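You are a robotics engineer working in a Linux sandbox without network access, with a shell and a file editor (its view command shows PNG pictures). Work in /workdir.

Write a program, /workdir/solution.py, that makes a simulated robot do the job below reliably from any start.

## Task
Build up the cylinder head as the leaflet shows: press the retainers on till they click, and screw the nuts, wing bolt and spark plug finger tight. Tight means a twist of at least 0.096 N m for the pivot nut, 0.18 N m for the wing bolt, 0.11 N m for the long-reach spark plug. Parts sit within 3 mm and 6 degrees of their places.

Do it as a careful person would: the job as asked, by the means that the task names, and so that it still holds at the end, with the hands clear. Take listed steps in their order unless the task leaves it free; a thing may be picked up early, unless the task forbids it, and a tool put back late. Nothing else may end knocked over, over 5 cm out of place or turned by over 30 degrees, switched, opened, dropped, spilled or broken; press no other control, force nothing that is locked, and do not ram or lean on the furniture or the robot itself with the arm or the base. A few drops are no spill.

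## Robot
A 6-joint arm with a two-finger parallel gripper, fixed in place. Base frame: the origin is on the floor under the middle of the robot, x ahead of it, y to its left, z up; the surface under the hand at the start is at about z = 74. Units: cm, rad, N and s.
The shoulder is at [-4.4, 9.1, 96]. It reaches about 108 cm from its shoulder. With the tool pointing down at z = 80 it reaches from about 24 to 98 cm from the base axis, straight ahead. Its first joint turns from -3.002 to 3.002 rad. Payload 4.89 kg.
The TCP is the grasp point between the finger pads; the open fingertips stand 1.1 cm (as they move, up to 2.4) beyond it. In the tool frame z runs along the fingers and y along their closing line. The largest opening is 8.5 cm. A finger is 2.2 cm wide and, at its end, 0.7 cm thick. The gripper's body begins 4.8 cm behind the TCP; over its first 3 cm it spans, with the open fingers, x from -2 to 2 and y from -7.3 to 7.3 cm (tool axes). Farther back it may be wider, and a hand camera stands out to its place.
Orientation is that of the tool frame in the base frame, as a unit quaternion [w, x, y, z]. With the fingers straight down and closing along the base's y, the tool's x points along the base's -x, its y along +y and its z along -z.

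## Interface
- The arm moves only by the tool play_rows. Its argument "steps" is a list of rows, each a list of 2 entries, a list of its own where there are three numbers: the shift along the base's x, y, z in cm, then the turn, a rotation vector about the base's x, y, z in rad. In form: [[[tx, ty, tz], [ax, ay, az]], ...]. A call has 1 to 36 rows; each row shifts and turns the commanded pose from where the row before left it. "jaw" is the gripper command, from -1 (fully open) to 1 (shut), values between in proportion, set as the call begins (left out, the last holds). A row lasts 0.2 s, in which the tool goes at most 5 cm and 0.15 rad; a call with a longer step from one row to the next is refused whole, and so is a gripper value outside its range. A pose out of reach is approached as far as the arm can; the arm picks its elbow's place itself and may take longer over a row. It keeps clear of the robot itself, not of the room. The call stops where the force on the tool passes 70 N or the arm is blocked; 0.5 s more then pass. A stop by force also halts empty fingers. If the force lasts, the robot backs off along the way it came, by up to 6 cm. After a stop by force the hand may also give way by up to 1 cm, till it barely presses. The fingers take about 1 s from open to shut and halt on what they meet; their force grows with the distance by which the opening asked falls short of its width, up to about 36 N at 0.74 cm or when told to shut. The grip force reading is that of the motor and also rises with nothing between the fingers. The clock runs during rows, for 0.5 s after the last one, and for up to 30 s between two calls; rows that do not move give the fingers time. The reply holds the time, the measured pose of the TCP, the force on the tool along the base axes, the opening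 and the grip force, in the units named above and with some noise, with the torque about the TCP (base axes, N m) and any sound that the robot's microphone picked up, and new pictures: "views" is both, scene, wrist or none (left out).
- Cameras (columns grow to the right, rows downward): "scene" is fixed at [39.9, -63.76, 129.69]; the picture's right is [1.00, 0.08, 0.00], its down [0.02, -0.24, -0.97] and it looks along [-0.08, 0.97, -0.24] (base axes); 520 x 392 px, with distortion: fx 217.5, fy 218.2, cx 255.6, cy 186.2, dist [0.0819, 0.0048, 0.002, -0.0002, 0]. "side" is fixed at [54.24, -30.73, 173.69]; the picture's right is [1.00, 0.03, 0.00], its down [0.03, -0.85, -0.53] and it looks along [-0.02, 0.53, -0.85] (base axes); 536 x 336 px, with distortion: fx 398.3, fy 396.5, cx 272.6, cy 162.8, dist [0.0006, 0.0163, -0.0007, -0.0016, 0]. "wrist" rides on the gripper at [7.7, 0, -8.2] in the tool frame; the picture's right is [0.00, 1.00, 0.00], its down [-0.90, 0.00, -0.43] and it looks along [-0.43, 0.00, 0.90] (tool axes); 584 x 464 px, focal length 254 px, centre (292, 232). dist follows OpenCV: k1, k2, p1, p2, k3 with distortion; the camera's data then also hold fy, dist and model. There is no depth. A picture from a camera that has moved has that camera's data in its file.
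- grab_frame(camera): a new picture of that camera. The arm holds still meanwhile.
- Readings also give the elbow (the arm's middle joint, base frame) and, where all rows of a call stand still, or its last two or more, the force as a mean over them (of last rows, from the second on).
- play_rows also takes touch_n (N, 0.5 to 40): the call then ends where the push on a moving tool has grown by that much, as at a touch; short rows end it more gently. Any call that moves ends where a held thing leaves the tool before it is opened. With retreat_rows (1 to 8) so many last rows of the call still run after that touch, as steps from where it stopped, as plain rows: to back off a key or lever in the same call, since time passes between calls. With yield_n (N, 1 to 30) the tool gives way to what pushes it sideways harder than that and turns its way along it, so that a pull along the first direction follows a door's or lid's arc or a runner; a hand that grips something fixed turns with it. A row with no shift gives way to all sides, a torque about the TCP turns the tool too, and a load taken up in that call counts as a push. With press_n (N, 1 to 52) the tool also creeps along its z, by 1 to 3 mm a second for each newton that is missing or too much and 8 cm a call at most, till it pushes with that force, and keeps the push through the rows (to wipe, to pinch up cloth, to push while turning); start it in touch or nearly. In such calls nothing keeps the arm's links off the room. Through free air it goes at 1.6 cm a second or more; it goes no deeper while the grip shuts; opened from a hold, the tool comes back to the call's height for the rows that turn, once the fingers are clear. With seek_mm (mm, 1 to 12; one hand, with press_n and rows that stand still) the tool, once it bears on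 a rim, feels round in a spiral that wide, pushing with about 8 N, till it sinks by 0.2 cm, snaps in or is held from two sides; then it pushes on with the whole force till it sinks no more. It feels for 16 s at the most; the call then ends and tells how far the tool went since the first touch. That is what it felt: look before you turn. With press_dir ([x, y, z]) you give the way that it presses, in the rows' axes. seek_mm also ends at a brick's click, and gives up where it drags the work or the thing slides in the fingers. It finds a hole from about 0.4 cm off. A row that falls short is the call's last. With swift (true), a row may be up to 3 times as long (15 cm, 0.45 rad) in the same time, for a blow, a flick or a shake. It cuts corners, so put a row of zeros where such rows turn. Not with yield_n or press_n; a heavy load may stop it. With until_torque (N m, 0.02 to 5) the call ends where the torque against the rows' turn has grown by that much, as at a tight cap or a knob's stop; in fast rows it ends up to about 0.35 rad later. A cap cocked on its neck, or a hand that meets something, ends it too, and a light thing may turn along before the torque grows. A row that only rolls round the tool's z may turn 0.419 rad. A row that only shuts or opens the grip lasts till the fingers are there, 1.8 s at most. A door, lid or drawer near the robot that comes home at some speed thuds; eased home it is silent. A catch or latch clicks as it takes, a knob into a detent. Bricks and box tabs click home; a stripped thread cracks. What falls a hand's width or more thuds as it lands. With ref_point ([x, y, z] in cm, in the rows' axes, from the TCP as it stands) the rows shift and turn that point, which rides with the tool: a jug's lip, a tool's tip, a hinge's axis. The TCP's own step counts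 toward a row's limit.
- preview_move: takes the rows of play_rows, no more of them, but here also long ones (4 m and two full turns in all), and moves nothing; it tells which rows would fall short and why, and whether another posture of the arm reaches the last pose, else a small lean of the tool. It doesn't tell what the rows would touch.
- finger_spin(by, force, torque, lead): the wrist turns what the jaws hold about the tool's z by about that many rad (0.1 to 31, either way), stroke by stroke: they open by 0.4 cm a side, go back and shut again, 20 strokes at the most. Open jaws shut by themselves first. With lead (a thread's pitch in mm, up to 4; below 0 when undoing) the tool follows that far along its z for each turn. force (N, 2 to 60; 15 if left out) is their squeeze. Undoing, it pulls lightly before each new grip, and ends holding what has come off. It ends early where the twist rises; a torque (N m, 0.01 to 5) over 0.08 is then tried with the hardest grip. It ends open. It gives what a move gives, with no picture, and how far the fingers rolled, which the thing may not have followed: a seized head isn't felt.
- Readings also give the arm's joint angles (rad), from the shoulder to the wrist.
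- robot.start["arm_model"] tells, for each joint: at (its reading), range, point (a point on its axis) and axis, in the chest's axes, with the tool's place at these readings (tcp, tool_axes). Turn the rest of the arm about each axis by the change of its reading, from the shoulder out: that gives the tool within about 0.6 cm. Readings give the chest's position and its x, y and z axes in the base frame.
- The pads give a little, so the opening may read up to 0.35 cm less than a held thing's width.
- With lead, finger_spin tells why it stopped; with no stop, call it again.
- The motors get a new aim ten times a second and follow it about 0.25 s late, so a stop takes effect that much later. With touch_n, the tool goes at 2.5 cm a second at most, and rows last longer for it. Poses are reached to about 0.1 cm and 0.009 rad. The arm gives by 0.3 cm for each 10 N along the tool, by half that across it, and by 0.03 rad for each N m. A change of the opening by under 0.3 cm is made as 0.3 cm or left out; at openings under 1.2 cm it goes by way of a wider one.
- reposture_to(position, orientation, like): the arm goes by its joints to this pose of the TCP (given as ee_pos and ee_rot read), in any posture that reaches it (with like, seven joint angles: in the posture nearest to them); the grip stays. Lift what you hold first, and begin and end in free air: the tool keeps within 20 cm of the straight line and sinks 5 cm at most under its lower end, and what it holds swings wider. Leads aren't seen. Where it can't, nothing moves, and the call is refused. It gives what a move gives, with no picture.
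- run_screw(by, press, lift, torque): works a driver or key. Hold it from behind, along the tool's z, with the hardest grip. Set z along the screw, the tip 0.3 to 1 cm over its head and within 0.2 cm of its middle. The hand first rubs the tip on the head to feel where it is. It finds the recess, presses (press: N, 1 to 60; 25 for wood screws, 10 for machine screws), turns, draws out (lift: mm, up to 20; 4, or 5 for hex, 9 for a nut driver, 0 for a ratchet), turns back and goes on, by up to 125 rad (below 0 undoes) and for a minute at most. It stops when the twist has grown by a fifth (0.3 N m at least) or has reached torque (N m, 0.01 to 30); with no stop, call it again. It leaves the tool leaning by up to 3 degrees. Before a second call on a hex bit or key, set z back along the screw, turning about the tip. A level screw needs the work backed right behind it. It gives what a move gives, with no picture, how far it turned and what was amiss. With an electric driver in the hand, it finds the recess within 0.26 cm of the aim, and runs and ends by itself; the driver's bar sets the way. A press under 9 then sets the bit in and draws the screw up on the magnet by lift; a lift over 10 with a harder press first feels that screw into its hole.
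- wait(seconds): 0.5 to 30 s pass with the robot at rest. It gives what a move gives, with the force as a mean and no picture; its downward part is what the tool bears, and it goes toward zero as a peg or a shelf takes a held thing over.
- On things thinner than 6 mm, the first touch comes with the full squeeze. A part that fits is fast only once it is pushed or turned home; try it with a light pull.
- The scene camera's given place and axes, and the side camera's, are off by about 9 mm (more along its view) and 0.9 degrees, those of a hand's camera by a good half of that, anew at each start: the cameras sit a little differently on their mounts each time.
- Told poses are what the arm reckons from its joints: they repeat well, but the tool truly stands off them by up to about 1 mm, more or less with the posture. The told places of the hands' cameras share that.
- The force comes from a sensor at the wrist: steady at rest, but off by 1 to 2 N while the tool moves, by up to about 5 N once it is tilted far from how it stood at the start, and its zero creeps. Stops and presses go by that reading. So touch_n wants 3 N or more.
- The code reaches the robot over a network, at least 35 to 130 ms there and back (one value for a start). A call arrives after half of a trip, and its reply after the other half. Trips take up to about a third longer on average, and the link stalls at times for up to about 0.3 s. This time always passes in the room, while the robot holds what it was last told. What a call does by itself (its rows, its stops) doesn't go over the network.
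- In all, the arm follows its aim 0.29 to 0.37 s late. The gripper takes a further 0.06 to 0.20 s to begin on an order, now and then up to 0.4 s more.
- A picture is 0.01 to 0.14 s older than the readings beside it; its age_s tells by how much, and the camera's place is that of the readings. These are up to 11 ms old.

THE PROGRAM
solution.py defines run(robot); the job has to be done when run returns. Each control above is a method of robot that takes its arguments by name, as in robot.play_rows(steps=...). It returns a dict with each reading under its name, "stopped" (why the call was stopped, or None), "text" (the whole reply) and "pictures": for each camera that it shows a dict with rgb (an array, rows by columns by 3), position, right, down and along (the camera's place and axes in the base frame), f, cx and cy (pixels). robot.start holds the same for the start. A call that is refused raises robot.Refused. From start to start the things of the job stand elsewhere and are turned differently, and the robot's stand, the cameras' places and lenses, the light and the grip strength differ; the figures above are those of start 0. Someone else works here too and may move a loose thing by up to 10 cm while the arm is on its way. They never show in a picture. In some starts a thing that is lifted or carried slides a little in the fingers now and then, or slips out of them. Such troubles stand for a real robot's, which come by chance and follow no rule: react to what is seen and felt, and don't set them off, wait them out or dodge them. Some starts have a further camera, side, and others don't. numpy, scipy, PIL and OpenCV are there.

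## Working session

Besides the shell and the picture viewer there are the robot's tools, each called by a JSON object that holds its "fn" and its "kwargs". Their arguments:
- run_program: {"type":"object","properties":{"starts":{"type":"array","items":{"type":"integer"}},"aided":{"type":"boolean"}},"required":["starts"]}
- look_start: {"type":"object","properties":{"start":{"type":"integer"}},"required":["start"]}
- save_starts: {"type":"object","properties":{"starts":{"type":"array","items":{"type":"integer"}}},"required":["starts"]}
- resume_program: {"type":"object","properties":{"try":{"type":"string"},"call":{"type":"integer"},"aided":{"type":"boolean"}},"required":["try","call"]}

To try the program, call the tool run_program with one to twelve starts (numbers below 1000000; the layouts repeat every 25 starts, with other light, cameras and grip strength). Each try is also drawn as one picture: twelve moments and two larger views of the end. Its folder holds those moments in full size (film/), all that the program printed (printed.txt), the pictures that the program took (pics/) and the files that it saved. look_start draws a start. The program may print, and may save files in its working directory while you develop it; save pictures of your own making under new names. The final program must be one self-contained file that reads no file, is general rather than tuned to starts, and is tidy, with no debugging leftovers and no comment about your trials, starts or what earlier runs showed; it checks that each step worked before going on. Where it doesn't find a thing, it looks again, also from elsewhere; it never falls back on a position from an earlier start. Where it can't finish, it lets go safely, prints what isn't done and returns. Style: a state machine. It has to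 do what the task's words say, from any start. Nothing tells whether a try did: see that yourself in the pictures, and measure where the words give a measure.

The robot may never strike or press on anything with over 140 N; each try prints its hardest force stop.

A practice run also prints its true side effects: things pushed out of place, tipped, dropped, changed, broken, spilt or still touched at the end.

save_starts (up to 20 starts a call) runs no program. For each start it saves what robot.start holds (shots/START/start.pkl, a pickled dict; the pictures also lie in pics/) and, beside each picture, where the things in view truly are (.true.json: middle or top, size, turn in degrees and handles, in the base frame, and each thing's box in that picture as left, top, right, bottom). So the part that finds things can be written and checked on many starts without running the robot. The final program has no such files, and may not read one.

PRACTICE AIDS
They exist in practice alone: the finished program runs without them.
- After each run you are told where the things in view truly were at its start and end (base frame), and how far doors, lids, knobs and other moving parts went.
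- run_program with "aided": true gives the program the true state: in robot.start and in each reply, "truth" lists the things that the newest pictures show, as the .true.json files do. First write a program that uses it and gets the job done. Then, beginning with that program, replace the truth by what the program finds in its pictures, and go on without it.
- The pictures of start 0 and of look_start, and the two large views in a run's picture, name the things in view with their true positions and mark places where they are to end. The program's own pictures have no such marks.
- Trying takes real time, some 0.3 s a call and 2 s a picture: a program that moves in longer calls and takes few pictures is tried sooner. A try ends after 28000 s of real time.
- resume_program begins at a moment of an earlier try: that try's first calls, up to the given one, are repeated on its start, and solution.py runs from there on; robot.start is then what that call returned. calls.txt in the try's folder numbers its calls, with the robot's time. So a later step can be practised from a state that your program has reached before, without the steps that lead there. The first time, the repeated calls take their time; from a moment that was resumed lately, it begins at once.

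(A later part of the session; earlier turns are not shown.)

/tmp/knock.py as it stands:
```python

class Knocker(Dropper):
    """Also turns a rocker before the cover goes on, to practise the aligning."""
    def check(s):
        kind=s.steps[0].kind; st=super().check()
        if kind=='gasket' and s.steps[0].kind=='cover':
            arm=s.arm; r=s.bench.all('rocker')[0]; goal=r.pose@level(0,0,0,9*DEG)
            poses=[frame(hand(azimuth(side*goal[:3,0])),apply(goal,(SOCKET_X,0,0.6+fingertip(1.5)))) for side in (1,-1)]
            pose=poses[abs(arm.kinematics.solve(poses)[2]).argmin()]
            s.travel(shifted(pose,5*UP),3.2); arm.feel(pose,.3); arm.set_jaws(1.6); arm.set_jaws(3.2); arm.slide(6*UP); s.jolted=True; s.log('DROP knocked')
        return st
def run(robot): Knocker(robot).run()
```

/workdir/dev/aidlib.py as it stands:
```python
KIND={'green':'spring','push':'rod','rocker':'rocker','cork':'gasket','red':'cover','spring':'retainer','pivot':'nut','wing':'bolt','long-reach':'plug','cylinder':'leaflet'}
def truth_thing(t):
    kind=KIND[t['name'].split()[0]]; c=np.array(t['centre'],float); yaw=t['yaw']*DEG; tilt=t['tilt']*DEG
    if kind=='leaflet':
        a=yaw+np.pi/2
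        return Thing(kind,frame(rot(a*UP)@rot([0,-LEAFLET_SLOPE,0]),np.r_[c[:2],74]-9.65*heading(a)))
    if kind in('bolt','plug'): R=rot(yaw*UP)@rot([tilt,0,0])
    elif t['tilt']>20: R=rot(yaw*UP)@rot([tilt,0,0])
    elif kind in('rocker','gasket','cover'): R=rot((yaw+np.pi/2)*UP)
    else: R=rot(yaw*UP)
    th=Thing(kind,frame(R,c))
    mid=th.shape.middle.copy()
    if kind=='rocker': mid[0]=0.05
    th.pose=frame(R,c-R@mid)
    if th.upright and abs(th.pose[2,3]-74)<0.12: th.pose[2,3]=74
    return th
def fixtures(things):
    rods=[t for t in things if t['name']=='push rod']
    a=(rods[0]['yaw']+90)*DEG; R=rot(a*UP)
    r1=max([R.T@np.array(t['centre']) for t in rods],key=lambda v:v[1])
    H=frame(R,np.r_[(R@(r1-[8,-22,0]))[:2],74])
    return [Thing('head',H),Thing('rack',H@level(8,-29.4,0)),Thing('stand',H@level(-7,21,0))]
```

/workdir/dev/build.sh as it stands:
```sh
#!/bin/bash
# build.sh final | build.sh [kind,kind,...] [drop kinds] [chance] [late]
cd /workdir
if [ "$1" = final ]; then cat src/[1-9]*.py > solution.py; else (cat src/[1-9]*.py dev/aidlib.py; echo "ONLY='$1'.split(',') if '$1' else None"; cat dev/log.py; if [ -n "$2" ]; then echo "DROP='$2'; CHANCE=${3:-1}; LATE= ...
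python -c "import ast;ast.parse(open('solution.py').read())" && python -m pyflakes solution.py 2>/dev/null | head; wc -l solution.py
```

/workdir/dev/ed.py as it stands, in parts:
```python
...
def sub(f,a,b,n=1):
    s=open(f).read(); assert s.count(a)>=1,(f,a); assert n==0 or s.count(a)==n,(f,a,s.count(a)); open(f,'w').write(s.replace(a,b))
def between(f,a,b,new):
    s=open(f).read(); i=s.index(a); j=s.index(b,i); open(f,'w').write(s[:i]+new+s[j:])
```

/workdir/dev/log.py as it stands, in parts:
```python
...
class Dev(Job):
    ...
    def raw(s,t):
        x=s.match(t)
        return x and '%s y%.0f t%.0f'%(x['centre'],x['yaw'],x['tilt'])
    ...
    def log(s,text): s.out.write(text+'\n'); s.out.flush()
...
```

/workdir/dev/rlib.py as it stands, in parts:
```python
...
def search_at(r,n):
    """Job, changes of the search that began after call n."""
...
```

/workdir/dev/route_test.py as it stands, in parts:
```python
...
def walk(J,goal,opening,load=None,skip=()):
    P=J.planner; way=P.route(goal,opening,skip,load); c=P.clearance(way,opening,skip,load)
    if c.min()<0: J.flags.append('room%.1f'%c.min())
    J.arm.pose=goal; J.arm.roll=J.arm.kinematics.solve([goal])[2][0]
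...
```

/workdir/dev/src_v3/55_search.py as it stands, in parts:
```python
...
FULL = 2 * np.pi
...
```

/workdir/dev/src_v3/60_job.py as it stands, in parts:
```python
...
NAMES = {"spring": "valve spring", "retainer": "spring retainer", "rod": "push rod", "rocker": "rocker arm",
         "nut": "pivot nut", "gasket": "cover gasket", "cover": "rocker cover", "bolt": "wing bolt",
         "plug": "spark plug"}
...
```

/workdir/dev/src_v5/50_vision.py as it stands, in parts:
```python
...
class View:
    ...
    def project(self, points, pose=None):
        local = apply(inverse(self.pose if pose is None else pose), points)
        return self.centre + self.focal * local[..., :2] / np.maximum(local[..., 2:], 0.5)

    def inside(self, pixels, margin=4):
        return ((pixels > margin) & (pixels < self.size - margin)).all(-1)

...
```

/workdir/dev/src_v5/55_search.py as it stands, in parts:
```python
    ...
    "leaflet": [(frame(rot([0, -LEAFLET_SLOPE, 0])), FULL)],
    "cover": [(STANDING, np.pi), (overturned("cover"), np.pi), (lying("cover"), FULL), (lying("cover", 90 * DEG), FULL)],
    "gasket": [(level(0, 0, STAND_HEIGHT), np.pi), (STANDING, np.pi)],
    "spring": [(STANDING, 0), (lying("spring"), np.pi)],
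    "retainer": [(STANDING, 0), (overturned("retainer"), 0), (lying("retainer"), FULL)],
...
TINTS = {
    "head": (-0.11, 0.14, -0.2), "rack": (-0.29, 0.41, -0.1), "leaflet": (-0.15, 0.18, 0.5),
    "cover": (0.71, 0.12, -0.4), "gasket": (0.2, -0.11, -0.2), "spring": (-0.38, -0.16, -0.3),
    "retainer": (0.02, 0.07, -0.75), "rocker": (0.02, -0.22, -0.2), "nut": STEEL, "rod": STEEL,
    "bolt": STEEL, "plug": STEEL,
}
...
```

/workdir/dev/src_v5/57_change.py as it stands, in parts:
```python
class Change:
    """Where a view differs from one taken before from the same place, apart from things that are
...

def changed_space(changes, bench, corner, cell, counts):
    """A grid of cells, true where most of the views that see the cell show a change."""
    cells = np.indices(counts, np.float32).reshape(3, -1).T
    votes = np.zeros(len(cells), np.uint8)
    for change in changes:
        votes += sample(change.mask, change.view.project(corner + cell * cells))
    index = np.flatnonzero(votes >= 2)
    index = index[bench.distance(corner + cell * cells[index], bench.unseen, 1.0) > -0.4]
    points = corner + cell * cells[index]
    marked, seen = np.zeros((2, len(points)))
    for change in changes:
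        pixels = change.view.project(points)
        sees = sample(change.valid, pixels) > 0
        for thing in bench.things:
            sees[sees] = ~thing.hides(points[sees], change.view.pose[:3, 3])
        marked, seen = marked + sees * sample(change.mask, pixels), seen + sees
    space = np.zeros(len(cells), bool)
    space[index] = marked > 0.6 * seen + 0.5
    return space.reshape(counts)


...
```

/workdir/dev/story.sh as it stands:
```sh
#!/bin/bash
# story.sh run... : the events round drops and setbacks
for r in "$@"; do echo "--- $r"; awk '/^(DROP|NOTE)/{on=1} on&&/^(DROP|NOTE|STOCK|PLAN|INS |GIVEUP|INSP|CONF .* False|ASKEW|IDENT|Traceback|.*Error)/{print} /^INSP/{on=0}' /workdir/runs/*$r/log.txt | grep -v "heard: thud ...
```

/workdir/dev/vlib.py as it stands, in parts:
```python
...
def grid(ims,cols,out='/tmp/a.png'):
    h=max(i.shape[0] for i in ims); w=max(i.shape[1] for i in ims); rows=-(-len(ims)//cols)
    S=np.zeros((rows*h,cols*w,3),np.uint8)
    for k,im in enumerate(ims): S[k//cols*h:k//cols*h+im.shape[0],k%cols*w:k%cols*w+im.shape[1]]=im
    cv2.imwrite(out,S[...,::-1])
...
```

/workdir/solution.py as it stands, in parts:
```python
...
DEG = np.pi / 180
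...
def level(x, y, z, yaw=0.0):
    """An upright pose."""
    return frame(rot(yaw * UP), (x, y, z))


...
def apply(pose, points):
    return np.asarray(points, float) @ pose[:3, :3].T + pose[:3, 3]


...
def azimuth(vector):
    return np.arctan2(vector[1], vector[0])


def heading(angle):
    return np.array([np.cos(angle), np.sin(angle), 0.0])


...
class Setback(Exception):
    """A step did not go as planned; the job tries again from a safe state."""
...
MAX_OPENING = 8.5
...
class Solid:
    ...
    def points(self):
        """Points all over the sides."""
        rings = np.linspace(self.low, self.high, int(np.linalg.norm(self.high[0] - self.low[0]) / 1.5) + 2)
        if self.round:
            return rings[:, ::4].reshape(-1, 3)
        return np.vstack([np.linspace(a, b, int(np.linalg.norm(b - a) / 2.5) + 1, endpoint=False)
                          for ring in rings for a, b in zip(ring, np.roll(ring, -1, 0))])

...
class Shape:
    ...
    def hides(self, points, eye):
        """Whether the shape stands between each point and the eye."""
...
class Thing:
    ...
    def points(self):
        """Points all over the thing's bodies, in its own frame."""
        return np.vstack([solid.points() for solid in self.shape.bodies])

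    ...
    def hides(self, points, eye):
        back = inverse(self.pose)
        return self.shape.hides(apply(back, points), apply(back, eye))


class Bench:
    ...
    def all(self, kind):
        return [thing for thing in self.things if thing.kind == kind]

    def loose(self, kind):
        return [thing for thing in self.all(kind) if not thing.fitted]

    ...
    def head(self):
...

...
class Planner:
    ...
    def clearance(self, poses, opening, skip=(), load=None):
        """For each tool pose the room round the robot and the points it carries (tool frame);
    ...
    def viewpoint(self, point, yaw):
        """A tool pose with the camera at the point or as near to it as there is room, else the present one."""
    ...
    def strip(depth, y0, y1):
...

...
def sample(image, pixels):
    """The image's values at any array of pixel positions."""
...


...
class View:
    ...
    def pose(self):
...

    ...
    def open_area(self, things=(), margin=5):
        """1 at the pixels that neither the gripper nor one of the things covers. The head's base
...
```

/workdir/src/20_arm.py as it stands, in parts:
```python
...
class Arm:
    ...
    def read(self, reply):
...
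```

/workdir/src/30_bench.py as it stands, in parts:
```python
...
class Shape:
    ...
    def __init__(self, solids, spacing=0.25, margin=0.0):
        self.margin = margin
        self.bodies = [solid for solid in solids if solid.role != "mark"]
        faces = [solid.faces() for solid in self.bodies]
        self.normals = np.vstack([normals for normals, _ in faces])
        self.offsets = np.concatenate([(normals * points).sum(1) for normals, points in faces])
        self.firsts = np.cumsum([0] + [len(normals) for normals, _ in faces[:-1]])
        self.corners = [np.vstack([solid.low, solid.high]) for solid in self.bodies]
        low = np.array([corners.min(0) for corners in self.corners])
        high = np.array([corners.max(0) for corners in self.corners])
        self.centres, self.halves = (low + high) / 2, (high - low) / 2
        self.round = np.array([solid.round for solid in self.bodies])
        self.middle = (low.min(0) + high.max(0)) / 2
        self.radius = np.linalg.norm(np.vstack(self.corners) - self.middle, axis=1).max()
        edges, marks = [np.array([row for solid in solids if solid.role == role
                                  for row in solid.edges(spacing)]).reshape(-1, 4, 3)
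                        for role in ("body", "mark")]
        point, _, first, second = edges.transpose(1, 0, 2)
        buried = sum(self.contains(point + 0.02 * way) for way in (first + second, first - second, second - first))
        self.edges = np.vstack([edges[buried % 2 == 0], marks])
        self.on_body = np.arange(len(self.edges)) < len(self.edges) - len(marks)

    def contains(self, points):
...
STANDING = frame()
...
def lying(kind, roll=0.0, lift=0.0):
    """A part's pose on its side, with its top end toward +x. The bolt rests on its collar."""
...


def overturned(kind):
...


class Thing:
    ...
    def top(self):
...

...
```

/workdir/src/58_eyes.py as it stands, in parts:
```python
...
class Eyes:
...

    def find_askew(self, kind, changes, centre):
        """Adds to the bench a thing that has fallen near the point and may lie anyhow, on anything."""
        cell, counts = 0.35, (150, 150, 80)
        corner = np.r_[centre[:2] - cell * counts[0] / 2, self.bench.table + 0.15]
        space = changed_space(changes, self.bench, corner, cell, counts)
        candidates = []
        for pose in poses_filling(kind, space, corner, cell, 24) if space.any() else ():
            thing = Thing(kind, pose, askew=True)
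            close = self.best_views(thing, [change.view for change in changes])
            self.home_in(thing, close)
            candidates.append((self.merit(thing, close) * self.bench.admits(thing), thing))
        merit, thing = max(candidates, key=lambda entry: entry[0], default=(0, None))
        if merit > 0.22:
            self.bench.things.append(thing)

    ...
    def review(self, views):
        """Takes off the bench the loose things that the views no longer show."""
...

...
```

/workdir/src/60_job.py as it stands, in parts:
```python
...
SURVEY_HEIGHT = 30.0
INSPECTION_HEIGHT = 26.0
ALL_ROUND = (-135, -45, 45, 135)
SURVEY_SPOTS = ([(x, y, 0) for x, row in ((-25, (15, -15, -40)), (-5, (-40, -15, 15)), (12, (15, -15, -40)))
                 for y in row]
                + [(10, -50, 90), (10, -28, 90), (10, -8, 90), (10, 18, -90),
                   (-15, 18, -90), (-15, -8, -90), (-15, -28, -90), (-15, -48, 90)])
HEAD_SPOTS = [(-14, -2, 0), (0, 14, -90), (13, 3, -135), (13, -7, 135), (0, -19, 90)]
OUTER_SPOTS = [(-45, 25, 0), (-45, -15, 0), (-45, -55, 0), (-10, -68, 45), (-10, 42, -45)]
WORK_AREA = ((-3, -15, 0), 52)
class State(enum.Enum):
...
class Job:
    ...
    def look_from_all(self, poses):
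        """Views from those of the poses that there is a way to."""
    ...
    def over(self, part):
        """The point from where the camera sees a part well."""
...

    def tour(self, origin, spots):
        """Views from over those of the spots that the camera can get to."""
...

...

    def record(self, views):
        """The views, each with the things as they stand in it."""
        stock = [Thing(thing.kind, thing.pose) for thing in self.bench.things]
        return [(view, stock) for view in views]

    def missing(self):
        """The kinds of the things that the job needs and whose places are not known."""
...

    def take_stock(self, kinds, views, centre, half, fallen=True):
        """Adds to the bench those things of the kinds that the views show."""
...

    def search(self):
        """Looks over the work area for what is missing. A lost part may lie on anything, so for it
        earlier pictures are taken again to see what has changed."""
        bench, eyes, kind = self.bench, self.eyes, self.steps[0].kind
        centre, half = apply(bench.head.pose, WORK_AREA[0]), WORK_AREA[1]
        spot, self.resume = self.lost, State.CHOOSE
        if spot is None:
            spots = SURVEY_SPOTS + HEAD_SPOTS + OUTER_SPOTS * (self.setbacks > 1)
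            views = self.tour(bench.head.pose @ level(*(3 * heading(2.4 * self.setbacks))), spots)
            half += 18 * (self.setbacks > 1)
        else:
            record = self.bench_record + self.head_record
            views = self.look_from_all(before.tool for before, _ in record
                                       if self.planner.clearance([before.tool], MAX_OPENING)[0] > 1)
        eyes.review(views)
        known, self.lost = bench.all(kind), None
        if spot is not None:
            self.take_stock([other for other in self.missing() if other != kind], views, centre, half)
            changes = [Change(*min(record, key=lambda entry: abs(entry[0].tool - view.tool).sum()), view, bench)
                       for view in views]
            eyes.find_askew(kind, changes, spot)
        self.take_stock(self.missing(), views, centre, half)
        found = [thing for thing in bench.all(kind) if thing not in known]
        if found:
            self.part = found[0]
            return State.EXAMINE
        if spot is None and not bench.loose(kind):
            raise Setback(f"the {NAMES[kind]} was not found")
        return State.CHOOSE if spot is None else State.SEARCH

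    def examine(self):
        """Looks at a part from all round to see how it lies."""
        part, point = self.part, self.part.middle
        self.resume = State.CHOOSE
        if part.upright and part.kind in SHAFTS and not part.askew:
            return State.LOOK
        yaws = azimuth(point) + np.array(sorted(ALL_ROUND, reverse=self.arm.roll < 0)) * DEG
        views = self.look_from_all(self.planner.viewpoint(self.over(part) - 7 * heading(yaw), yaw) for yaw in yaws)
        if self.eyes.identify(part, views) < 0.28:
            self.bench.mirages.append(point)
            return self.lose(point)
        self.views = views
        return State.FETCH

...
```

```bash
cd /workdir; W=100 dev/story.sh 044_start905 044_start907 044_start909 044_start912 | cut -c1-1500; grep -h "INSP rocker" runs/044_start90[57]/log.txt | cut -c1-130
```

```text
--- 044_start905
DROP knocked | INSP rocker like 0.6 off(0.0,-0.0,-0.0) | NOTE align(cover): a rocker arm stands askew | INSP rocker like 0.6 off(0.0,0.0,-0.0) | NOTE put(cover): part slipped out of fingers | ASKEW none | STOCK cover 0.7 (29.9,74.7,77.8) [] | IDENT #457 0.8  err (0.0,-0.0,-0.1) tilt 0/0 | PLAN cover -> seat hold 1 tilt 0 cost 0.0 | INS cover seat 4 d(0.0,0.0,-0.1) | INSP cover like 0.8 off(0.0,0.0,-0.1) | 
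--- 044_start907
NOTE check(rocker): rocker arm does not sit right | PLAN rocker -> seat hold 0 tilt 0 cost 0.0 | INS rocker seat 4 d(-0.0,0.0,0.0) | INSP rocker like 0.6 off(0.0,0.0,-0.0)
DROP knocked | INSP rocker like 0.4 off(0.0,-0.0,-0.0) | NOTE align(cover): a rocker arm stands askew | INSP rocker like 0.4 off(0.1,0.0,-0.0)
DROP cover 17/18 from (-0.0,0.0,21.9) lands [('(0.0,-0.0,14.3)', 0)] | NOTE put(cover): dropped | INSP cover like 0.7 off(0.0,0.0,-0.1) | 
--- 044_start909
NOTE fetch(rocker): fingers did not close on rocker arm | IDENT #141 0.0  err (-4.0,-5.0,-0.0) tilt 0/0 | ASKEW 0.7 err (0.0,-0.1,-0.0) tilt 2/0 | IDENT #191 0.8  err (-0.0,-0.1,-0.0) tilt 0/0 | PLAN rocker -> seat hold 0 tilt 0 cost 0.0 | NOTE fetch(rocker): part slipped out of fingers | ASKEW 0.7 err (0.0,-0.1,-0.1) tilt 1/0 | IDENT #249 0.7  err (0.0,-0.0,-0.0) tilt 0/0 | PLAN rocker -> seat hold 0 tilt 0 cost 0.0 | INS rocker seat 4 d(0.0,-0.0,0.0) | INSP rocker like 0.7 off(0.0,-0.0,0.0)
DROP knocked | INSP rocker like 0.5 off(0.0,-0.0,-0.0) | NOTE align(cover): a rocker arm stands askew | INSP rocker like 0.5 off(0.0,0.0,-0.0)
DROP cover 15/18 from (0.0,-0.0,22.7) lands [('(2.5,5.4,13.3)', 32)] | NOTE put(cover): dropped | INSP cover like 0.0 off(-0.0,-0.0,0.0) | ASKEW none | STOCK  ['cover'] | GIVEUP cover rocker cover was not found | 
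--- 044_start912
NOTE fetch(rocker): fingers did not close on rocker arm | IDENT #133 0.2  err (-4.7,6.0,0.0) tilt 88/0 | ASKEW 0.7 err (-0.1,0.1,-0.1) tilt 3/0 | IDENT #183 0.6  err (-0.0,0.0,-0.0) tilt 0/0 | PLAN rocker -> seat hold 0 tilt 0 cost 0.0 | INS rocker seat 4 d(-0.0,-0.0,0.0) | INSP rocker like 0.7 off(0.0,0.0,0.0)
DROP knocked | INSP rocker like 0.5 off(0.0,-0.0,-0.0) | NOTE align(cover): a rocker arm stands askew | INSP rocker like 0.5 off(0.0,0.0,-0.0)
DROP cover 22/24 from (0.0,0.0,22.0) lands [('(4.2,1.7,15.5)', 40)] | NOTE put(cover): dropped | INSP cover like 0.2 off(-0.1,-0.0,-0.1) | ASKEW none | STOCK  ['cover'] | GIVEUP cover rocker cover was not found | 
INSP rocker like 0.72 off(0.04,0.05,-0.02) rot(0.17,-0.14,-0.87) err (0.06,0.02,-0.11) tilt 0/0 truth [48.5, 44.9, 88.3] y-46 t0
INSP rocker like 0.71 off(-0.00,0.07,-0.00) rot(0.06,-0.11,-0.71) err (0.15,0.09,-0.09) tilt 0/0 truth [44.7, 48.5, 88.3] y-46 t0
INSP rocker like 0.65 off(0.03,-0.01,-0.01) rot(0.27,-0.15,5.19) err (0.09,0.08,-0.10) tilt 0/0 truth [48.5, 44.8, 88.3] y-40 t0
INSP rocker like 0.64 off(0.06,0.01,-0.04) rot(0.32,-0.26,0.40) err (0.10,0.01,-0.13) tilt 0/0 truth [48.5, 44.9, 88.3] y-45 t0
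INSP rocker like 0.52 off(0.00,0.07,-0.09) rot(-0.04,-0.27,-0.21) err (0.14,0.10,-0.17) tilt 0/0 truth [44.7, 48.5, 88.3] y-46 t0
INSP rocker like 0.69 off(0.02,0.04,0.04) rot(0.06,-0.12,0.10) err (0.05,0.14,-0.04) tilt 0/0 truth [55.5, 51.9, 88.3] y-45 t0
INSP rocker like 0.64 off(0.05,-0.02,0.02) rot(0.31,-0.10,-4.43) err (0.04,0.09,-0.06) tilt 0/0 truth [51.9, 55.6, 88.3] y-49 t0
INSP rocker like 0.67 off(0.05,0.07,-0.05) rot(0.35,-0.28,1.01) err (0.07,0.16,-0.13) tilt 0/0 truth [51.8, 55.6, 88.3] y-44 t0
INSP rocker like 0.48 off(0.07,-0.00,-0.04) rot(0.06,-0.23,4.67) err (0.03,0.12,-0.12) tilt 0/0 truth [51.9, 55.6, 88.3] y-40 t0
INSP rocker like 0.46 off(0.11,0.01,-0.05) rot(0.02,-0.18,-0.78) err (0.05,0.16,-0.13) tilt 0/0 truth [51.9, 55.6, 88.3] y-46 t0
INSP rocker like 0.65 off(0.03,0.04,-0.06) rot(0.60,-0.22,0.44) err (0.05,0.14,-0.14) tilt 1/0 truth [55.5, 51.9, 88.3] y-45 t0
```

```bash
cd /workdir; sed -n 1,94p src/50_vision.py; grep -n "^== search" runs/044_start909/log.txt runs/044_start912/log.txt | grep cover | awk -F: '!s[$1]++'
```

```text
# ---------------------------------------------------------------------------------------------
# Seeing
# ---------------------------------------------------------------------------------------------

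# Brightness and two colour differences; the latter count for more, as shadows leave them alone.
OPPONENT = np.array([[1 / 3, 1 / 3, 1 / 3], [1.0, -1.0, 0.0], [0.35, 0.35, -0.7]], np.float32)


def gripper(opening):
    """The gripper's shape in the tool frame. It hides things; only its pads' edges are looked for."""
    tip, half = fingertip(opening), opening / 2
    spread = opening / MAX_OPENING

    def strip(depth, y0, y1):
        return oblong(depth, (y1 - y0) / 2) + (0, (y0 + y1) / 2)

    face = np.vstack([oblong(1.1, 1.875, 0.5)[:8], oblong(1.1, 1.875)[2:]])
    solids = [prism(oblong(3.9, 5.5, 2), -9, -5.6, role="plain")]
    for yaw in (0, np.pi):
        finger = [prism(face, -half - 0.74, -half - 0.04, (0, tip - 1.875)).moved(ON_EDGE),
                  Solid(strip(0.9, half + 0.75, half + 1.9), strip(0.8, half + 0.75, half + 1.4),
                        tip - 3.8, tip - 0.7, "plain"),
                  Solid(strip(2.0, 0.4 + spread, 6.6), strip(1.5, half + 0.3, half + 2.8),
                        -6.5, tip - 4.2, "plain")]
        solids += [solid.moved(level(0, 0, 0, yaw)) for solid in finger]
    return Shape(solids)


def sample(image, pixels):
    """The image's values at any array of pixel positions."""
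    flat = np.asarray(pixels, np.float32).reshape(-1, 2)
    padded = np.vstack([flat, np.zeros((-len(flat) % 512 + 512, 2), np.float32)]).reshape(-1, 512, 2)
    values = cv2.remap(image, padded, None, cv2.INTER_LINEAR)
    return values.reshape(-1, *image.shape[2:])[:len(flat)].reshape(*np.shape(pixels)[:-1], *image.shape[2:])


def edge_field(colour, noise):
    """At each pixel the edge's direction, doubled, as a vector that is near 1 long on a clear edge."""
    gx, gy = (cv2.Sobel(colour, cv2.CV_32F, *order, scale=1 / 8) for order in ((1, 0), (0, 1)))
    xx, yy, xy = (gx * gx).sum(2), (gy * gy).sum(2), (gx * gy).sum(2)
    return np.dstack([xx - yy, 2 * xy]) / (xx + yy + noise ** 2)[..., None]


def doubled(normals):
    return np.stack([normals[..., 0] ** 2 - normals[..., 1] ** 2, 2 * normals[..., 0] * normals[..., 1]], -1)


def log_colour(colours):
    red, green, blue = np.log(colours.reshape(-1, 3) + 4.0).T
    return np.median([red - green, blue - green, (red + green + blue) / 3], 1)


class Camera:
    """How the wrist camera sits: as told, and how far it truly stands off that."""

    def __init__(self):
        self.offset = np.zeros(6)
        self.mounts = []

    def correction(self, offset=None):
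        offset = self.offset if offset is None else offset
        return frame(rot(offset[3:]), offset[:3])

    @property
    def mount(self):
        mean = np.mean(self.mounts, 0)
        return frame(Rotation.from_matrix(mean[:3, :3]).as_matrix(), mean[:3, 3])


class View:
    """A picture of the wrist camera."""

    def __init__(self, camera, picture, tool, opening):
        axes = np.array([picture["right"], picture["down"], picture["along"]]).T
        self.camera = camera
        self.told = frame(Rotation.from_matrix(axes).as_matrix(), picture["position"])
        camera.mounts.append(inverse(tool) @ self.told)
        self.tool = self.told @ inverse(camera.mount)
        self.gripper = Thing("gripper", self.tool, gripper(opening))
        self.rgb = np.ascontiguousarray(picture["rgb"], np.uint8)
        self.size = np.array(self.rgb.shape[1::-1])
        self.focal, self.centre = picture["f"], np.array([picture["cx"], picture["cy"]]) - 0.5
        self.colour = cv2.GaussianBlur(cv2.transform(self.rgb.astype(np.float32), OPPONENT), (0, 0), 0.8)
        slope = np.linalg.norm(np.diff(self.colour[:self.size[1] // 2], axis=1), axis=2)
        self.noise = np.float32(2.5 * np.median(slope))
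        self.field = edge_field(self.colour, self.noise)
        self.usual = log_colour(self.rgb[:self.size[1] // 2:4, ::4])

    @property
    def pose(self):
        return self.told @ self.camera.correction()

    def project(self, points, pose=None):
        local = apply(inverse(self.pose if pose is None else pose), points)
runs/044_start909/log.txt:745:== search #587 cover cpu 92
runs/044_start912/log.txt:662:== search #515 cover cpu 68
```

```bash
cd /workdir; cat > /tmp/s.py <<'E'
exec(open('dev/rlib.py').read())
ims=[]
for r,n in (('042_start807',707),('044_start909',587),('044_start912',515)):
    J,C=search_at(r,n); b=J.bench
    tr=[t['centre'] for c in C for t in c.raw.truth if 'rocker cover' in t['name']][-1]
    row=[]
    for c in C:
        px=c.raw.project(np.array(tr))
        if c.raw.inside(px,-40):
            lg=np.log(c.raw.rgb+4.0); hue=np.dstack([lg[...,0]-lg[...,1],lg[...,2]-lg[...,1]])-c.raw.usual[:2]-TINTS['cover'][:2]
            m=np.linalg.norm(hue,axis=2)<.35
            im=c.raw.rgb.copy(); im[c.mask==0]//=3; im[(c.mask>0)&m,2]=255
            row.append(cv2.resize(im,None,fx=.36,fy=.36,interpolation=cv2.INTER_AREA))
    print(r,len(C),len(row))
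    row=row[:7]+[np.zeros_like(row[0])]*(7-len(row)); ims+=row
grid(ims,7)
E
python /tmp/s.py
```

```text
042_start807 14 6
044_start909 14 4
044_start912 14 5
```

View /tmp/a.png

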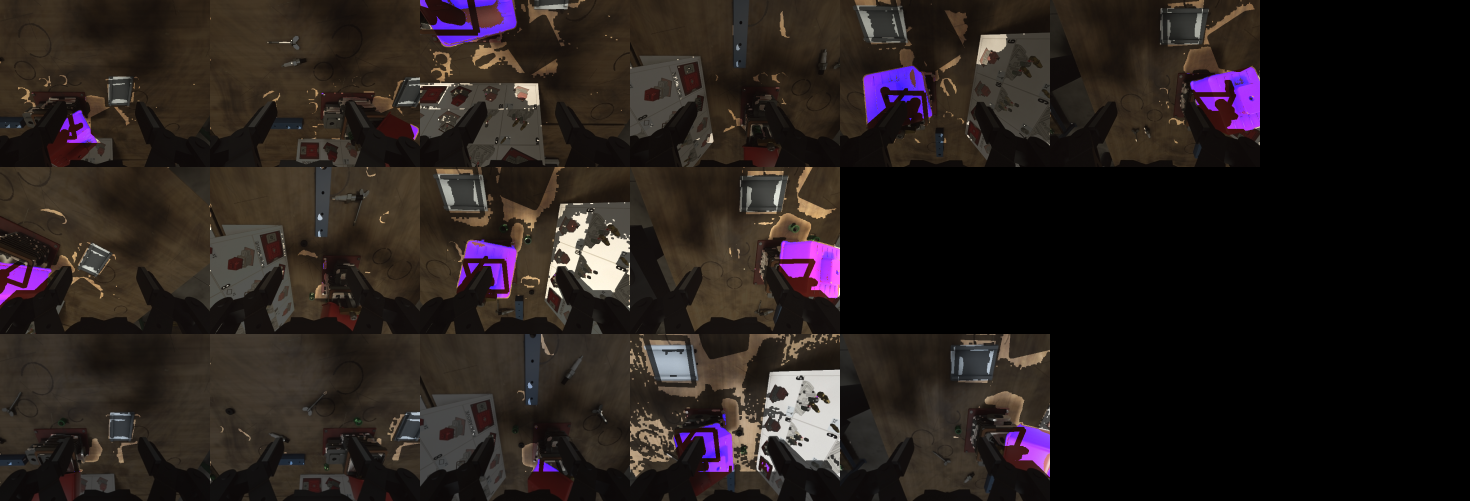

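```bash
cd /workdir; cat > /tmp/e.py <<'E'
exec(open('dev/ed.py').read())
f='src/57_change.py'
sub(f,'''def changed_space(changes, bench, corner, cell, counts):
    """A grid of cells, true where most of the views that see the cell show a change."""''','''class Silhouette:
    """Where a view shows the colour of a part that is much more colourful than all round it."""

    def __init__(self, view, kind):
        logs = np.log(view.rgb + 4.0)
        hue = logs[..., ::2] - logs[..., 1:2] - view.usual[:2] - TINTS[kind][:2]
        self.view, self.valid = view, view.open_area()
        self.mask = cv2.medianBlur((np.linalg.norm(hue, axis=2) < 0.35).astype(np.uint8), 5) * self.valid


def marked_space(traces, bench, corner, cell, counts):
    """A grid of cells, true where most of the views that see the cell show a change or a silhouette."""''')
between(f,"    for change in changes:\n        votes","    index = np.flat",'''    for trace in traces:
        votes += sample(trace.mask, trace.view.project(corner + cell * cells))
''')
between(f,"    for change in changes:\n        pixels","    space = np.zeros",'''    for trace in traces:
        pixels = trace.view.project(points)
        sees = sample(trace.valid, pixels) > 0
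        for thing in bench.things:
            sees[sees] = ~thing.hides(points[sees], trace.view.pose[:3, 3])
        marked, seen = marked + sees * sample(trace.mask, pixels), seen + sees
''')
f='src/58_eyes.py'
sub(f,"def find_askew(self, kind, changes, centre):","def find_askew(self, kind, traces, centre):")
sub(f,"changed_space(changes,","marked_space(traces,")
sub(f,"[change.view for change in changes]","[trace.view for trace in traces]")
f='src/60_job.py'
sub(f,'''    def record(self, views):''','''    def circle(self, point, aside):
        """Views with the camera on several sides of a point, looking in."""
        yaws = azimuth(point) + np.array(sorted(ALL_ROUND, reverse=self.arm.roll < 0)) * DEG
        return self.look_from_all(self.planner.viewpoint(point - aside * heading(yaw), yaw) for yaw in yaws)

    def record(self, views):''')
sub(f,'''        yaws = azimuth(point) + np.array(sorted(ALL_ROUND, reverse=self.arm.roll < 0)) * DEG
        views = self.look_from_all(self.planner.viewpoint(self.over(part) - 7 * heading(yaw), yaw) for yaw in yaws)
''','''        views = self.circle(self.over(part), 7)
''')
between(f,"    def search(self):","    def examine(self):",'''    def search(self):
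        """Looks over the work area for what is missing. A lost part may lie on anything, so for it
        earlier pictures are taken again to see what has changed; the cover shows by its colour."""
        bench, eyes, kind = self.bench, self.eyes, self.steps[0].kind
        centre, half = apply(bench.head.pose, WORK_AREA[0]), WORK_AREA[1]
        spot, record, self.resume = self.lost, self.bench_record + self.head_record, State.CHOOSE
        if spot is None:
            spots = SURVEY_SPOTS + HEAD_SPOTS + OUTER_SPOTS * (self.setbacks > 1)
            views = self.tour(bench.head.pose @ level(*(3 * heading(2.4 * self.setbacks))), spots)
            half += 18 * (self.setbacks > 1)
        else:
            views = self.look_from_all(before.tool for before, _ in record
                                       if self.planner.clearance([before.tool], MAX_OPENING)[0] > 1)
        eyes.review(views)
        known, self.lost = bench.all(kind), None
        if spot is not None:
            self.take_stock([other for other in self.missing() if other != kind], views, centre, half)
        if spot is not None and kind != "cover":
            changes = [Change(*min(record, key=lambda entry: abs(entry[0].tool - view.tool).sum()), view, bench)
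                       for view in views]
            eyes.find_askew(kind, changes, spot)
        self.take_stock(self.missing(), views, centre, half)
        if kind == "cover" and not bench.loose(kind):
            point = bench.head.middle if spot is None else spot
            views = self.circle(np.r_[point[:2], bench.table + OVERVIEW_HEIGHT], 16)
            eyes.find_askew(kind, [Silhouette(view, kind) for view in views], point)
        found = [thing for thing in bench.all(kind) if thing not in known]
        if found:
            self.part = found[0]
            return State.EXAMINE
        if spot is None and not bench.loose(kind):
            raise Setback(f"the {NAMES[kind]} was not found")
        return State.CHOOSE if spot is None else State.SEARCH

''')
sub(f,"INSPECTION_HEIGHT = 26.0\n","INSPECTION_HEIGHT = 26.0\nOVERVIEW_HEIGHT = 44.0\n")
E
python /tmp/e.py; sed -i 's/changed_space/marked_space/' dev/*.py; dev/build.sh rod,rocker,nut,gasket,cover cover 1 0.8; cat /tmp/knock.py >> solution.py
```

```text
2451 solution.py
```

{"fn": "run_program", "kwargs": {"starts": [909,912], "aided": true}}

```text
start 909: the program ran to its end; ended at 1620 s after 607 calls; force stops 0; side effects: none; picture: runs/045_start909/film.png
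truly, at the start (base frame, cm): green valve spring middle [72.2, 8.2, 75.2], turned -72.0 degrees; push rod middle [69.0, -22.0, 79.2], turned -90.0 degrees; rocker arm middle [46.2, 3.1, 74.7], turned -170.0 degrees; green valve spring middle [64.6, 11.9, 75.2], turned -109.0 degrees; push rod middle [69.0, -26.5, 79.2], turned -90.0 degrees; rocker arm middle [73.8, -10.9, 74.7], turned 82.0 degrees; cork cover gasket middle [54.0, 21.0, 75.5], turned -90.0 degrees; red rocker cover middle [71.4, 24.4, 78.0], turned 70.0 degrees; spring retainer middle [66.2, -47.9, 74.5], turned 146.0 degrees; pivot nut middle [56.4, -36.9, 74.6], turned -108.0 degrees; spring retainer middle [74.7, -17.0, 74.5], turned 22.0 degrees; pivot nut middle [49.2, -25.2, 74.6], turned 28.0 degrees; wing bolt middle [58.2, -27.7, 74.7], turned -3.0 degrees; long-reach spark plug middle [62.3, -30.6, 75.3], turned 87.0 degrees
truly, at the end (base frame, cm): green valve spring middle [76.2, 7.2, 75.2], turned -41.0 degrees; push rod middle [58.6, -2.6, 82.7], turned -75.0 degrees; rocker arm middle [61.0, -2.6, 88.3], turned -91.0 degrees; green valve spring middle [64.6, 11.8, 75.2], turned -109.0 degrees; push rod middle [58.6, 2.6, 82.7], turned -77.0 degrees; rocker arm middle [60.9, 2.7, 88.3], turned -87.0 degrees; cork cover gasket middle [61.0, 0.0, 84.1], turned -90.0 degrees; red rocker cover middle [61.0, 0.0, 88.3], turned 90.0 degrees; spring retainer middle [66.2, -47.9, 74.5], turned 146.0 degrees; pivot nut middle [61.0, 2.6, 89.6], turned -23.0 degrees; spring retainer middle [74.7, -17.0, 74.5], turned 22.0 degrees; pivot nut middle [61.0, -2.6, 89.6], turned 92.0 degrees; wing bolt middle [58.2, -27.7, 74.7], turned -3.0 degrees; long-reach spark plug middle [62.3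, -30.6, 75.3], turned 87.0 degrees; cylinder head leaflet middle [90.9, -2.0, 87.3], turned -90.0 degrees
left 0 calls 607 cpu 97 |

start 912: the program ran to its end; ended at 1578 s after 585 calls; force stops 0; side effects: none; picture: runs/045_start912/film.png
truly, at the start (base frame, cm): green valve spring middle [70.6, 49.1, 75.2], turned 11.0 degrees; push rod middle [75.0, 36.8, 79.2], turned -45.0 degrees; rocker arm middle [82.2, 23.6, 74.7], turned 71.0 degrees; green valve spring middle [46.6, 39.3, 75.2], turned 139.0 degrees; push rod middle [78.1, 33.6, 79.2], turned -45.0 degrees; rocker arm middle [82.0, 12.1, 74.7], turned -3.0 degrees; cork cover gasket middle [34.2, 56.8, 75.5], turned -47.0 degrees; red rocker cover middle [38.4, 72.4, 78.0], turned 146.0 degrees; spring retainer middle [63.6, 53.5, 74.5], turned 115.0 degrees; pivot nut middle [77.5, 39.1, 74.6], turned -28.0 degrees; spring retainer middle [74.9, 5.2, 74.5], turned 16.0 degrees; pivot nut middle [85.5, 4.8, 74.6], turned 139.0 degrees; wing bolt middle [52.1, 24.0, 74.7], turned 90.0 degrees; long-reach spark plug middle [72.1, 23.6, 75.0], turned 14.0 degrees
truly, at the end (base frame, cm): green valve spring middle [70.6, 49.1, 75.2], turned 11.0 degrees; push rod middle [53.8, 43.1, 82.7], turned -30.0 degrees; rocker arm middle [55.5, 44.9, 88.3], turned -43.0 degrees; green valve spring middle [46.6, 39.3, 75.2], turned 139.0 degrees; push rod middle [50.2, 46.8, 82.7], turned -30.0 degrees; rocker arm middle [52.0, 48.5, 88.3], turned -43.0 degrees; cork cover gasket middle [53.6, 46.6, 84.1], turned -45.0 degrees; red rocker cover middle [53.8, 46.7, 88.3], turned -45.0 degrees; spring retainer middle [63.6, 53.5, 74.5], turned 115.0 degrees; spring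 retainer middle [74.9, 5.2, 74.5], turned 16.0 degrees; pivot nut middle [51.9, 48.5, 89.6], turned -97.0 degrees; wing bolt middle [52.1, 24.0, 74.7], turned 90.0 degrees; long-reach spark plug middle [72.1, 23.6, 75.0], turned 14.0 degrees; cylinder head leaflet middle [76.3, 66.4, 87.3], turned -45.0 degrees
left 0 calls 585 cpu 115 |
```

```bash
cd /workdir; W=100 dev/story.sh 045_start909 045_start912 | grep "^DROP cover"| cut -c1-900; grep -h "INSP rocker" runs/045_start9*/log.txt | cut -c1-130 | tail -12; grep -n "fingers did not close" -B12 runs/045_start909/log.txt | head -30 | cut -c1-150
```

```text
DROP cover 15/18 from (0.0,0.0,22.8) lands [('(11.0,21.7,4.0)', 180)] | NOTE put(cover): dropped | INSP cover like 0.0 off(0.0,-0.0,0.3) | STOCK spring 0.7 (76.2,7.2,75.1) ['cover'] | STOCK cover 0.8 (72.0,21.7,78.1) [] | IDENT #509 0.9  err (-0.0,-0.0,0.0) tilt 180/180 | PLAN cover -> table hold 7 tilt 36 cost 3.8 | INS cover table 4 d(0.0,0.0,-0.4) | IDENT #532 0.8  err (-0.0,0.0,-0.0) tilt 92/93 | PLAN cover -> table hold 3 tilt 24 cost 2.2 | INS cover table 4 d(0.0,-0.0,-0.0) | IDENT #556 0.8  err (-0.0,0.0,-0.0) tilt 0/0 | INSP rocker like 0.5 off(-0.0,0.0,-0.0) | NOTE align(cover): a rocker arm stands askew | INSP rocker like 0.5 off(-0.0,0.0,-0.0) | 
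DROP cover 22/24 from (-0.0,0.0,21.9) lands [('(4.4,-1.5,15.5)', 40)] | NOTE put(cover): dropped | INSP cover like 0.1 off(-0.0,0.0,0.6) | STOCK  ['cover'] | ASKEW 0.7 err (0.0,-0.0,-0.1) tilt 40/40 | IDENT #510 0.6 askew err (0.0,-0.0,-0.2) tilt 40/40 | PLAN cover -> table hold 3 tilt 0 cost 0.6 | INS cover table 4 d(-0.0,0.0,0.1) | IDENT #534 0.8  err (0.0,-0.0,-0.0) tilt 0/0 | INSP rocker like 0.5 off(0.0,-0.0,-0.0) | NOTE align(cover): a rocker arm stands askew | INSP rocker like 0.5 off(0.0,-0.0,-0.0) | 
INSP rocker like 0.52 off(-0.09,0.04,-0.03) rot(-0.25,-0.41,6.06) err (0.06,0.08,-0.07) tilt 0/0 truth [60.9, 2.6, 88.3] y-84 t0
INSP rocker like 0.52 off(-0.03,0.07,-0.00) rot(-0.32,-0.16,2.92) err (0.12,0.01,-0.04) tilt 0/0 truth [60.9, 2.7, 88.3] y-87 t0
INSP rocker like 0.63 off(0.17,-0.05,0.02) rot(0.06,-0.09,0.26) err (0.24,-0.02,-0.02) tilt 0/0 truth [61.0, -2.6, 88.3] y-91 t0
INSP rocker like 0.71 off(-0.01,0.00,0.05) rot(0.05,0.02,0.13) err (0.15,0.07,-0.03) tilt 0/0 truth [55.5, 44.8, 88.3] y-45 t0
INSP rocker like 0.70 off(0.06,-0.02,0.05) rot(0.00,-0.08,-0.46) err (0.14,0.07,-0.03) tilt 0/0 truth [51.9, 48.5, 88.3] y-45 t0
INSP rocker like 0.54 off(0.03,-0.02,-0.05) rot(0.11,-0.39,4.76) err (0.12,0.06,-0.13) tilt 0/0 truth [51.9, 48.5, 88.3] y-40 t0
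INSP rocker like 0.51 off(0.04,0.00,-0.04) rot(0.00,-0.27,0.71) err (0.11,0.08,-0.12) tilt 0/0 truth [51.9, 48.5, 88.3] y-45 t0
INSP rocker like 0.59 off(-0.00,-0.01,0.00) rot(0.32,-0.25,0.80) err (0.16,0.07,-0.08) tilt 0/0 truth [55.5, 44.8, 88.3] y-45 t0
INSP rocker like 0.55 off(0.04,-0.06,-0.04) rot(0.04,-0.25,2.06) err (0.06,0.04,-0.12) tilt 0/0 truth [52.0, 48.5, 88.3] y-43 t0
INSP rocker like 0.62 off(0.02,0.07,-0.01) rot(0.30,-0.37,4.41) err (0.12,0.04,-0.09) tilt 0/0 truth [55.5, 44.9, 88.3] y-41 t0
INSP rocker like 0.55 off(0.03,-0.06,-0.02) rot(0.08,-0.35,1.84) err (0.04,0.03,-0.10) tilt 0/0 truth [52.0, 48.5, 88.3] y-43 t0
INSP rocker like 0.58 off(0.04,0.07,0.03) rot(0.24,-0.27,2.43) err (0.14,0.05,-0.05) tilt 0/0 truth [55.5, 44.9, 88.3] y-43 t0
```

```bash
cd /workdir; dev/build.sh final; awk 'length>120{print FILENAME": "FNR": "length}' src/*.py; python -m pyflakes solution.py; python -m pycodestyle --max-line-length=120 solution.py 2>&1 | head -20; python - <<'E'
import ast,re
s=open('solution.py').read(); t=ast.parse(s)
names=set()
for n in ast.walk(t):
    if isinstance(n,(ast.FunctionDef,ast.ClassDef)): names.add(n.name)
    if isinstance(n,ast.Name) and isinstance(n.ctx,ast.Store): names.add(n.id)
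    if isinstance(n,ast.Attribute) and isinstance(n.ctx,ast.Store): names.add(n.attr)
print([n for n in names if len(re.findall(r'\b%s\b'%n,s))<2])
E
grep -n -B3 -A1 "^# -----------" solution.py | grep -v "^--$" | head -60 | cut -c1-60
```

```text
2299 solution.py
src/55_search.py: 76: 121
python3.13: No module named pycodestyle
['on_body', 'fetch', 'align', 'fasten', 'recover', 'finish', 'set_down', 'orient', 'survey', 'examine', 'check']
16-from scipy.optimize import least_squares
17-from scipy.spatial.transform import Rotation
18-
19:# -------------------------------------------------------
20-# Poses
21:# -------------------------------------------------------
22-
130-    """The held part left the fingers."""
131-
132-
133:# ------------------------------------------------------
134-# The arm
135:# ------------------------------------------------------
136-
316-    def picture(self):
317-        self.rest(1, views="wrist")
318-        return self.reply["pictures"]["wrist"]
319:# ------------------------------------------------------
320-# Shapes
321:# ------------------------------------------------------
322-
456-        return each.min(-1) - self.margin
457-
458-
459:# ------------------------------------------------------
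460-# What stands on the bench
461:# ------------------------------------------------------
462-
634-        return nearest
635-
636-
637:# ------------------------------------------------------
638-# Planning: clearance, routes, grasps and places
639:# ------------------------------------------------------
640-
1015-                if handy or next(tries) > 130:
1016-                    return handy and found
1017-        return None
1018:# -----------------------------------------------------
1019-# Seeing
1020:# -----------------------------------------------------
1021-
1690-            thing.pose = shifted(thing.pose, rise * UP)
1691-
1692-
1693:# -----------------------------------------------------
1694-# The job
1695:# -----------------------------------------------------
1696-
python3.13: No module named pyflakes
```

```bash
cd /workdir; cat > /tmp/e.py <<'E'
exec(open('dev/ed.py').read())
import glob
sub('src/30_bench.py',"        self.on_body = np.arange(len(self.edges)) < len(self.edges) - len(marks)\n","")
sub('src/55_search.py','''    "cover": [(STANDING, np.pi), (overturned("cover"), np.pi), (lying("cover"), FULL), (lying("cover", 90 * DEG), FULL)],
''','''    "cover": [(STANDING, np.pi), (overturned("cover"), np.pi),
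              (lying("cover"), FULL), (lying("cover", 90 * DEG), FULL)],
''')
F=sorted(glob.glob('src/[1-9]*.py'))
for k,f in enumerate(F):
    s=open(f).read().strip('\n'); open(f,'w').write(('\n\n' if k else '')+s+'\n')
E
python /tmp/e.py; grep -l on_body dev/*.py; cat > dev/lint.py <<'E'
import ast,builtins,re,symtable
s=open('solution.py').read(); t=ast.parse(s); top=symtable.symtable(s,'s','exec')
G={x.get_name() for x in top.get_symbols() if x.is_assigned() or x.is_imported() or x.is_namespace()}
def walk(tb):
    for x in tb.get_symbols():
        if x.is_global() and x.is_referenced() and x.get_name() not in G and not hasattr(builtins,x.get_name()): print('undefined',x.get_name(),tb.get_name())
        if tb.get_type()=='function' and x.is_local() and not x.is_referenced() and x.get_name() not in('_','self') and not any(x.get_name() in [y.get_name() for y in c.get_symbols() if y.is_free()] for c in alltabs(tb)): print('unused',x.get_name(),tb.get_name())
    for c in tb.get_children(): walk(c)
def alltabs(tb): return [d for c in tb.get_children() for d in [c]+alltabs(c)]
walk(top)
print([n for n in G if len(re.findall(r'\b%s\b'%n,s))<2],[i+1 for i,l in enumerate(s.split('\n')) if len(l)>120 or l!=l.rstrip()])
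E
dev/build.sh final; python dev/lint.py; cp solution.py dev/sol_046.py; dev/build.sh
```

```text
dev/sol_033.py
2303 solution.py
unused back hand_balls
unused thickness hand_balls
unused elbow solve
unused .0 genexpr
unused pivot turn
unused first edges
unused second edges
unused half_x oblong
unused half_y oblong
unused steps oblong
unused spacing __init__
unused role __init__
unused .0 genexpr
undefined self top
unused kind all
unused .0 genexpr
unused .0 genexpr
unused rise room
unused retreat room
unused pull tracks
unused first tracks
unused radius tracks
unused bearing tracks
unused above way_out
unused .0 genexpr
unused slope hand_angles
unused .0 genexpr
unused held placements
unused .0 genexpr
unused yaw gripper
unused .0 genexpr
unused .0 genexpr
unused .0 genexpr
unused thing outlines
unused others outlines
unused poses fit
unused known __init__
unused .0 genexpr
unused point tint
unused .0 genexpr
unused .0 genexpr
unused .0 genexpr
unused .0 genexpr
unused chart identify
unused .0 genexpr
unused .0 genexpr
unused .0 genexpr
unused .0 genexpr
unused stock record
unused .0 genexpr
unused foot rack_holes
unused .0 genexpr
unused height orient
unused side orient
unused .0 genexpr
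unused known search
unused .0 genexpr
unused .0 genexpr
unused origin wrench_pose
unused .0 genexpr
unused .0 genexpr
[] []
2430 solution.py
```

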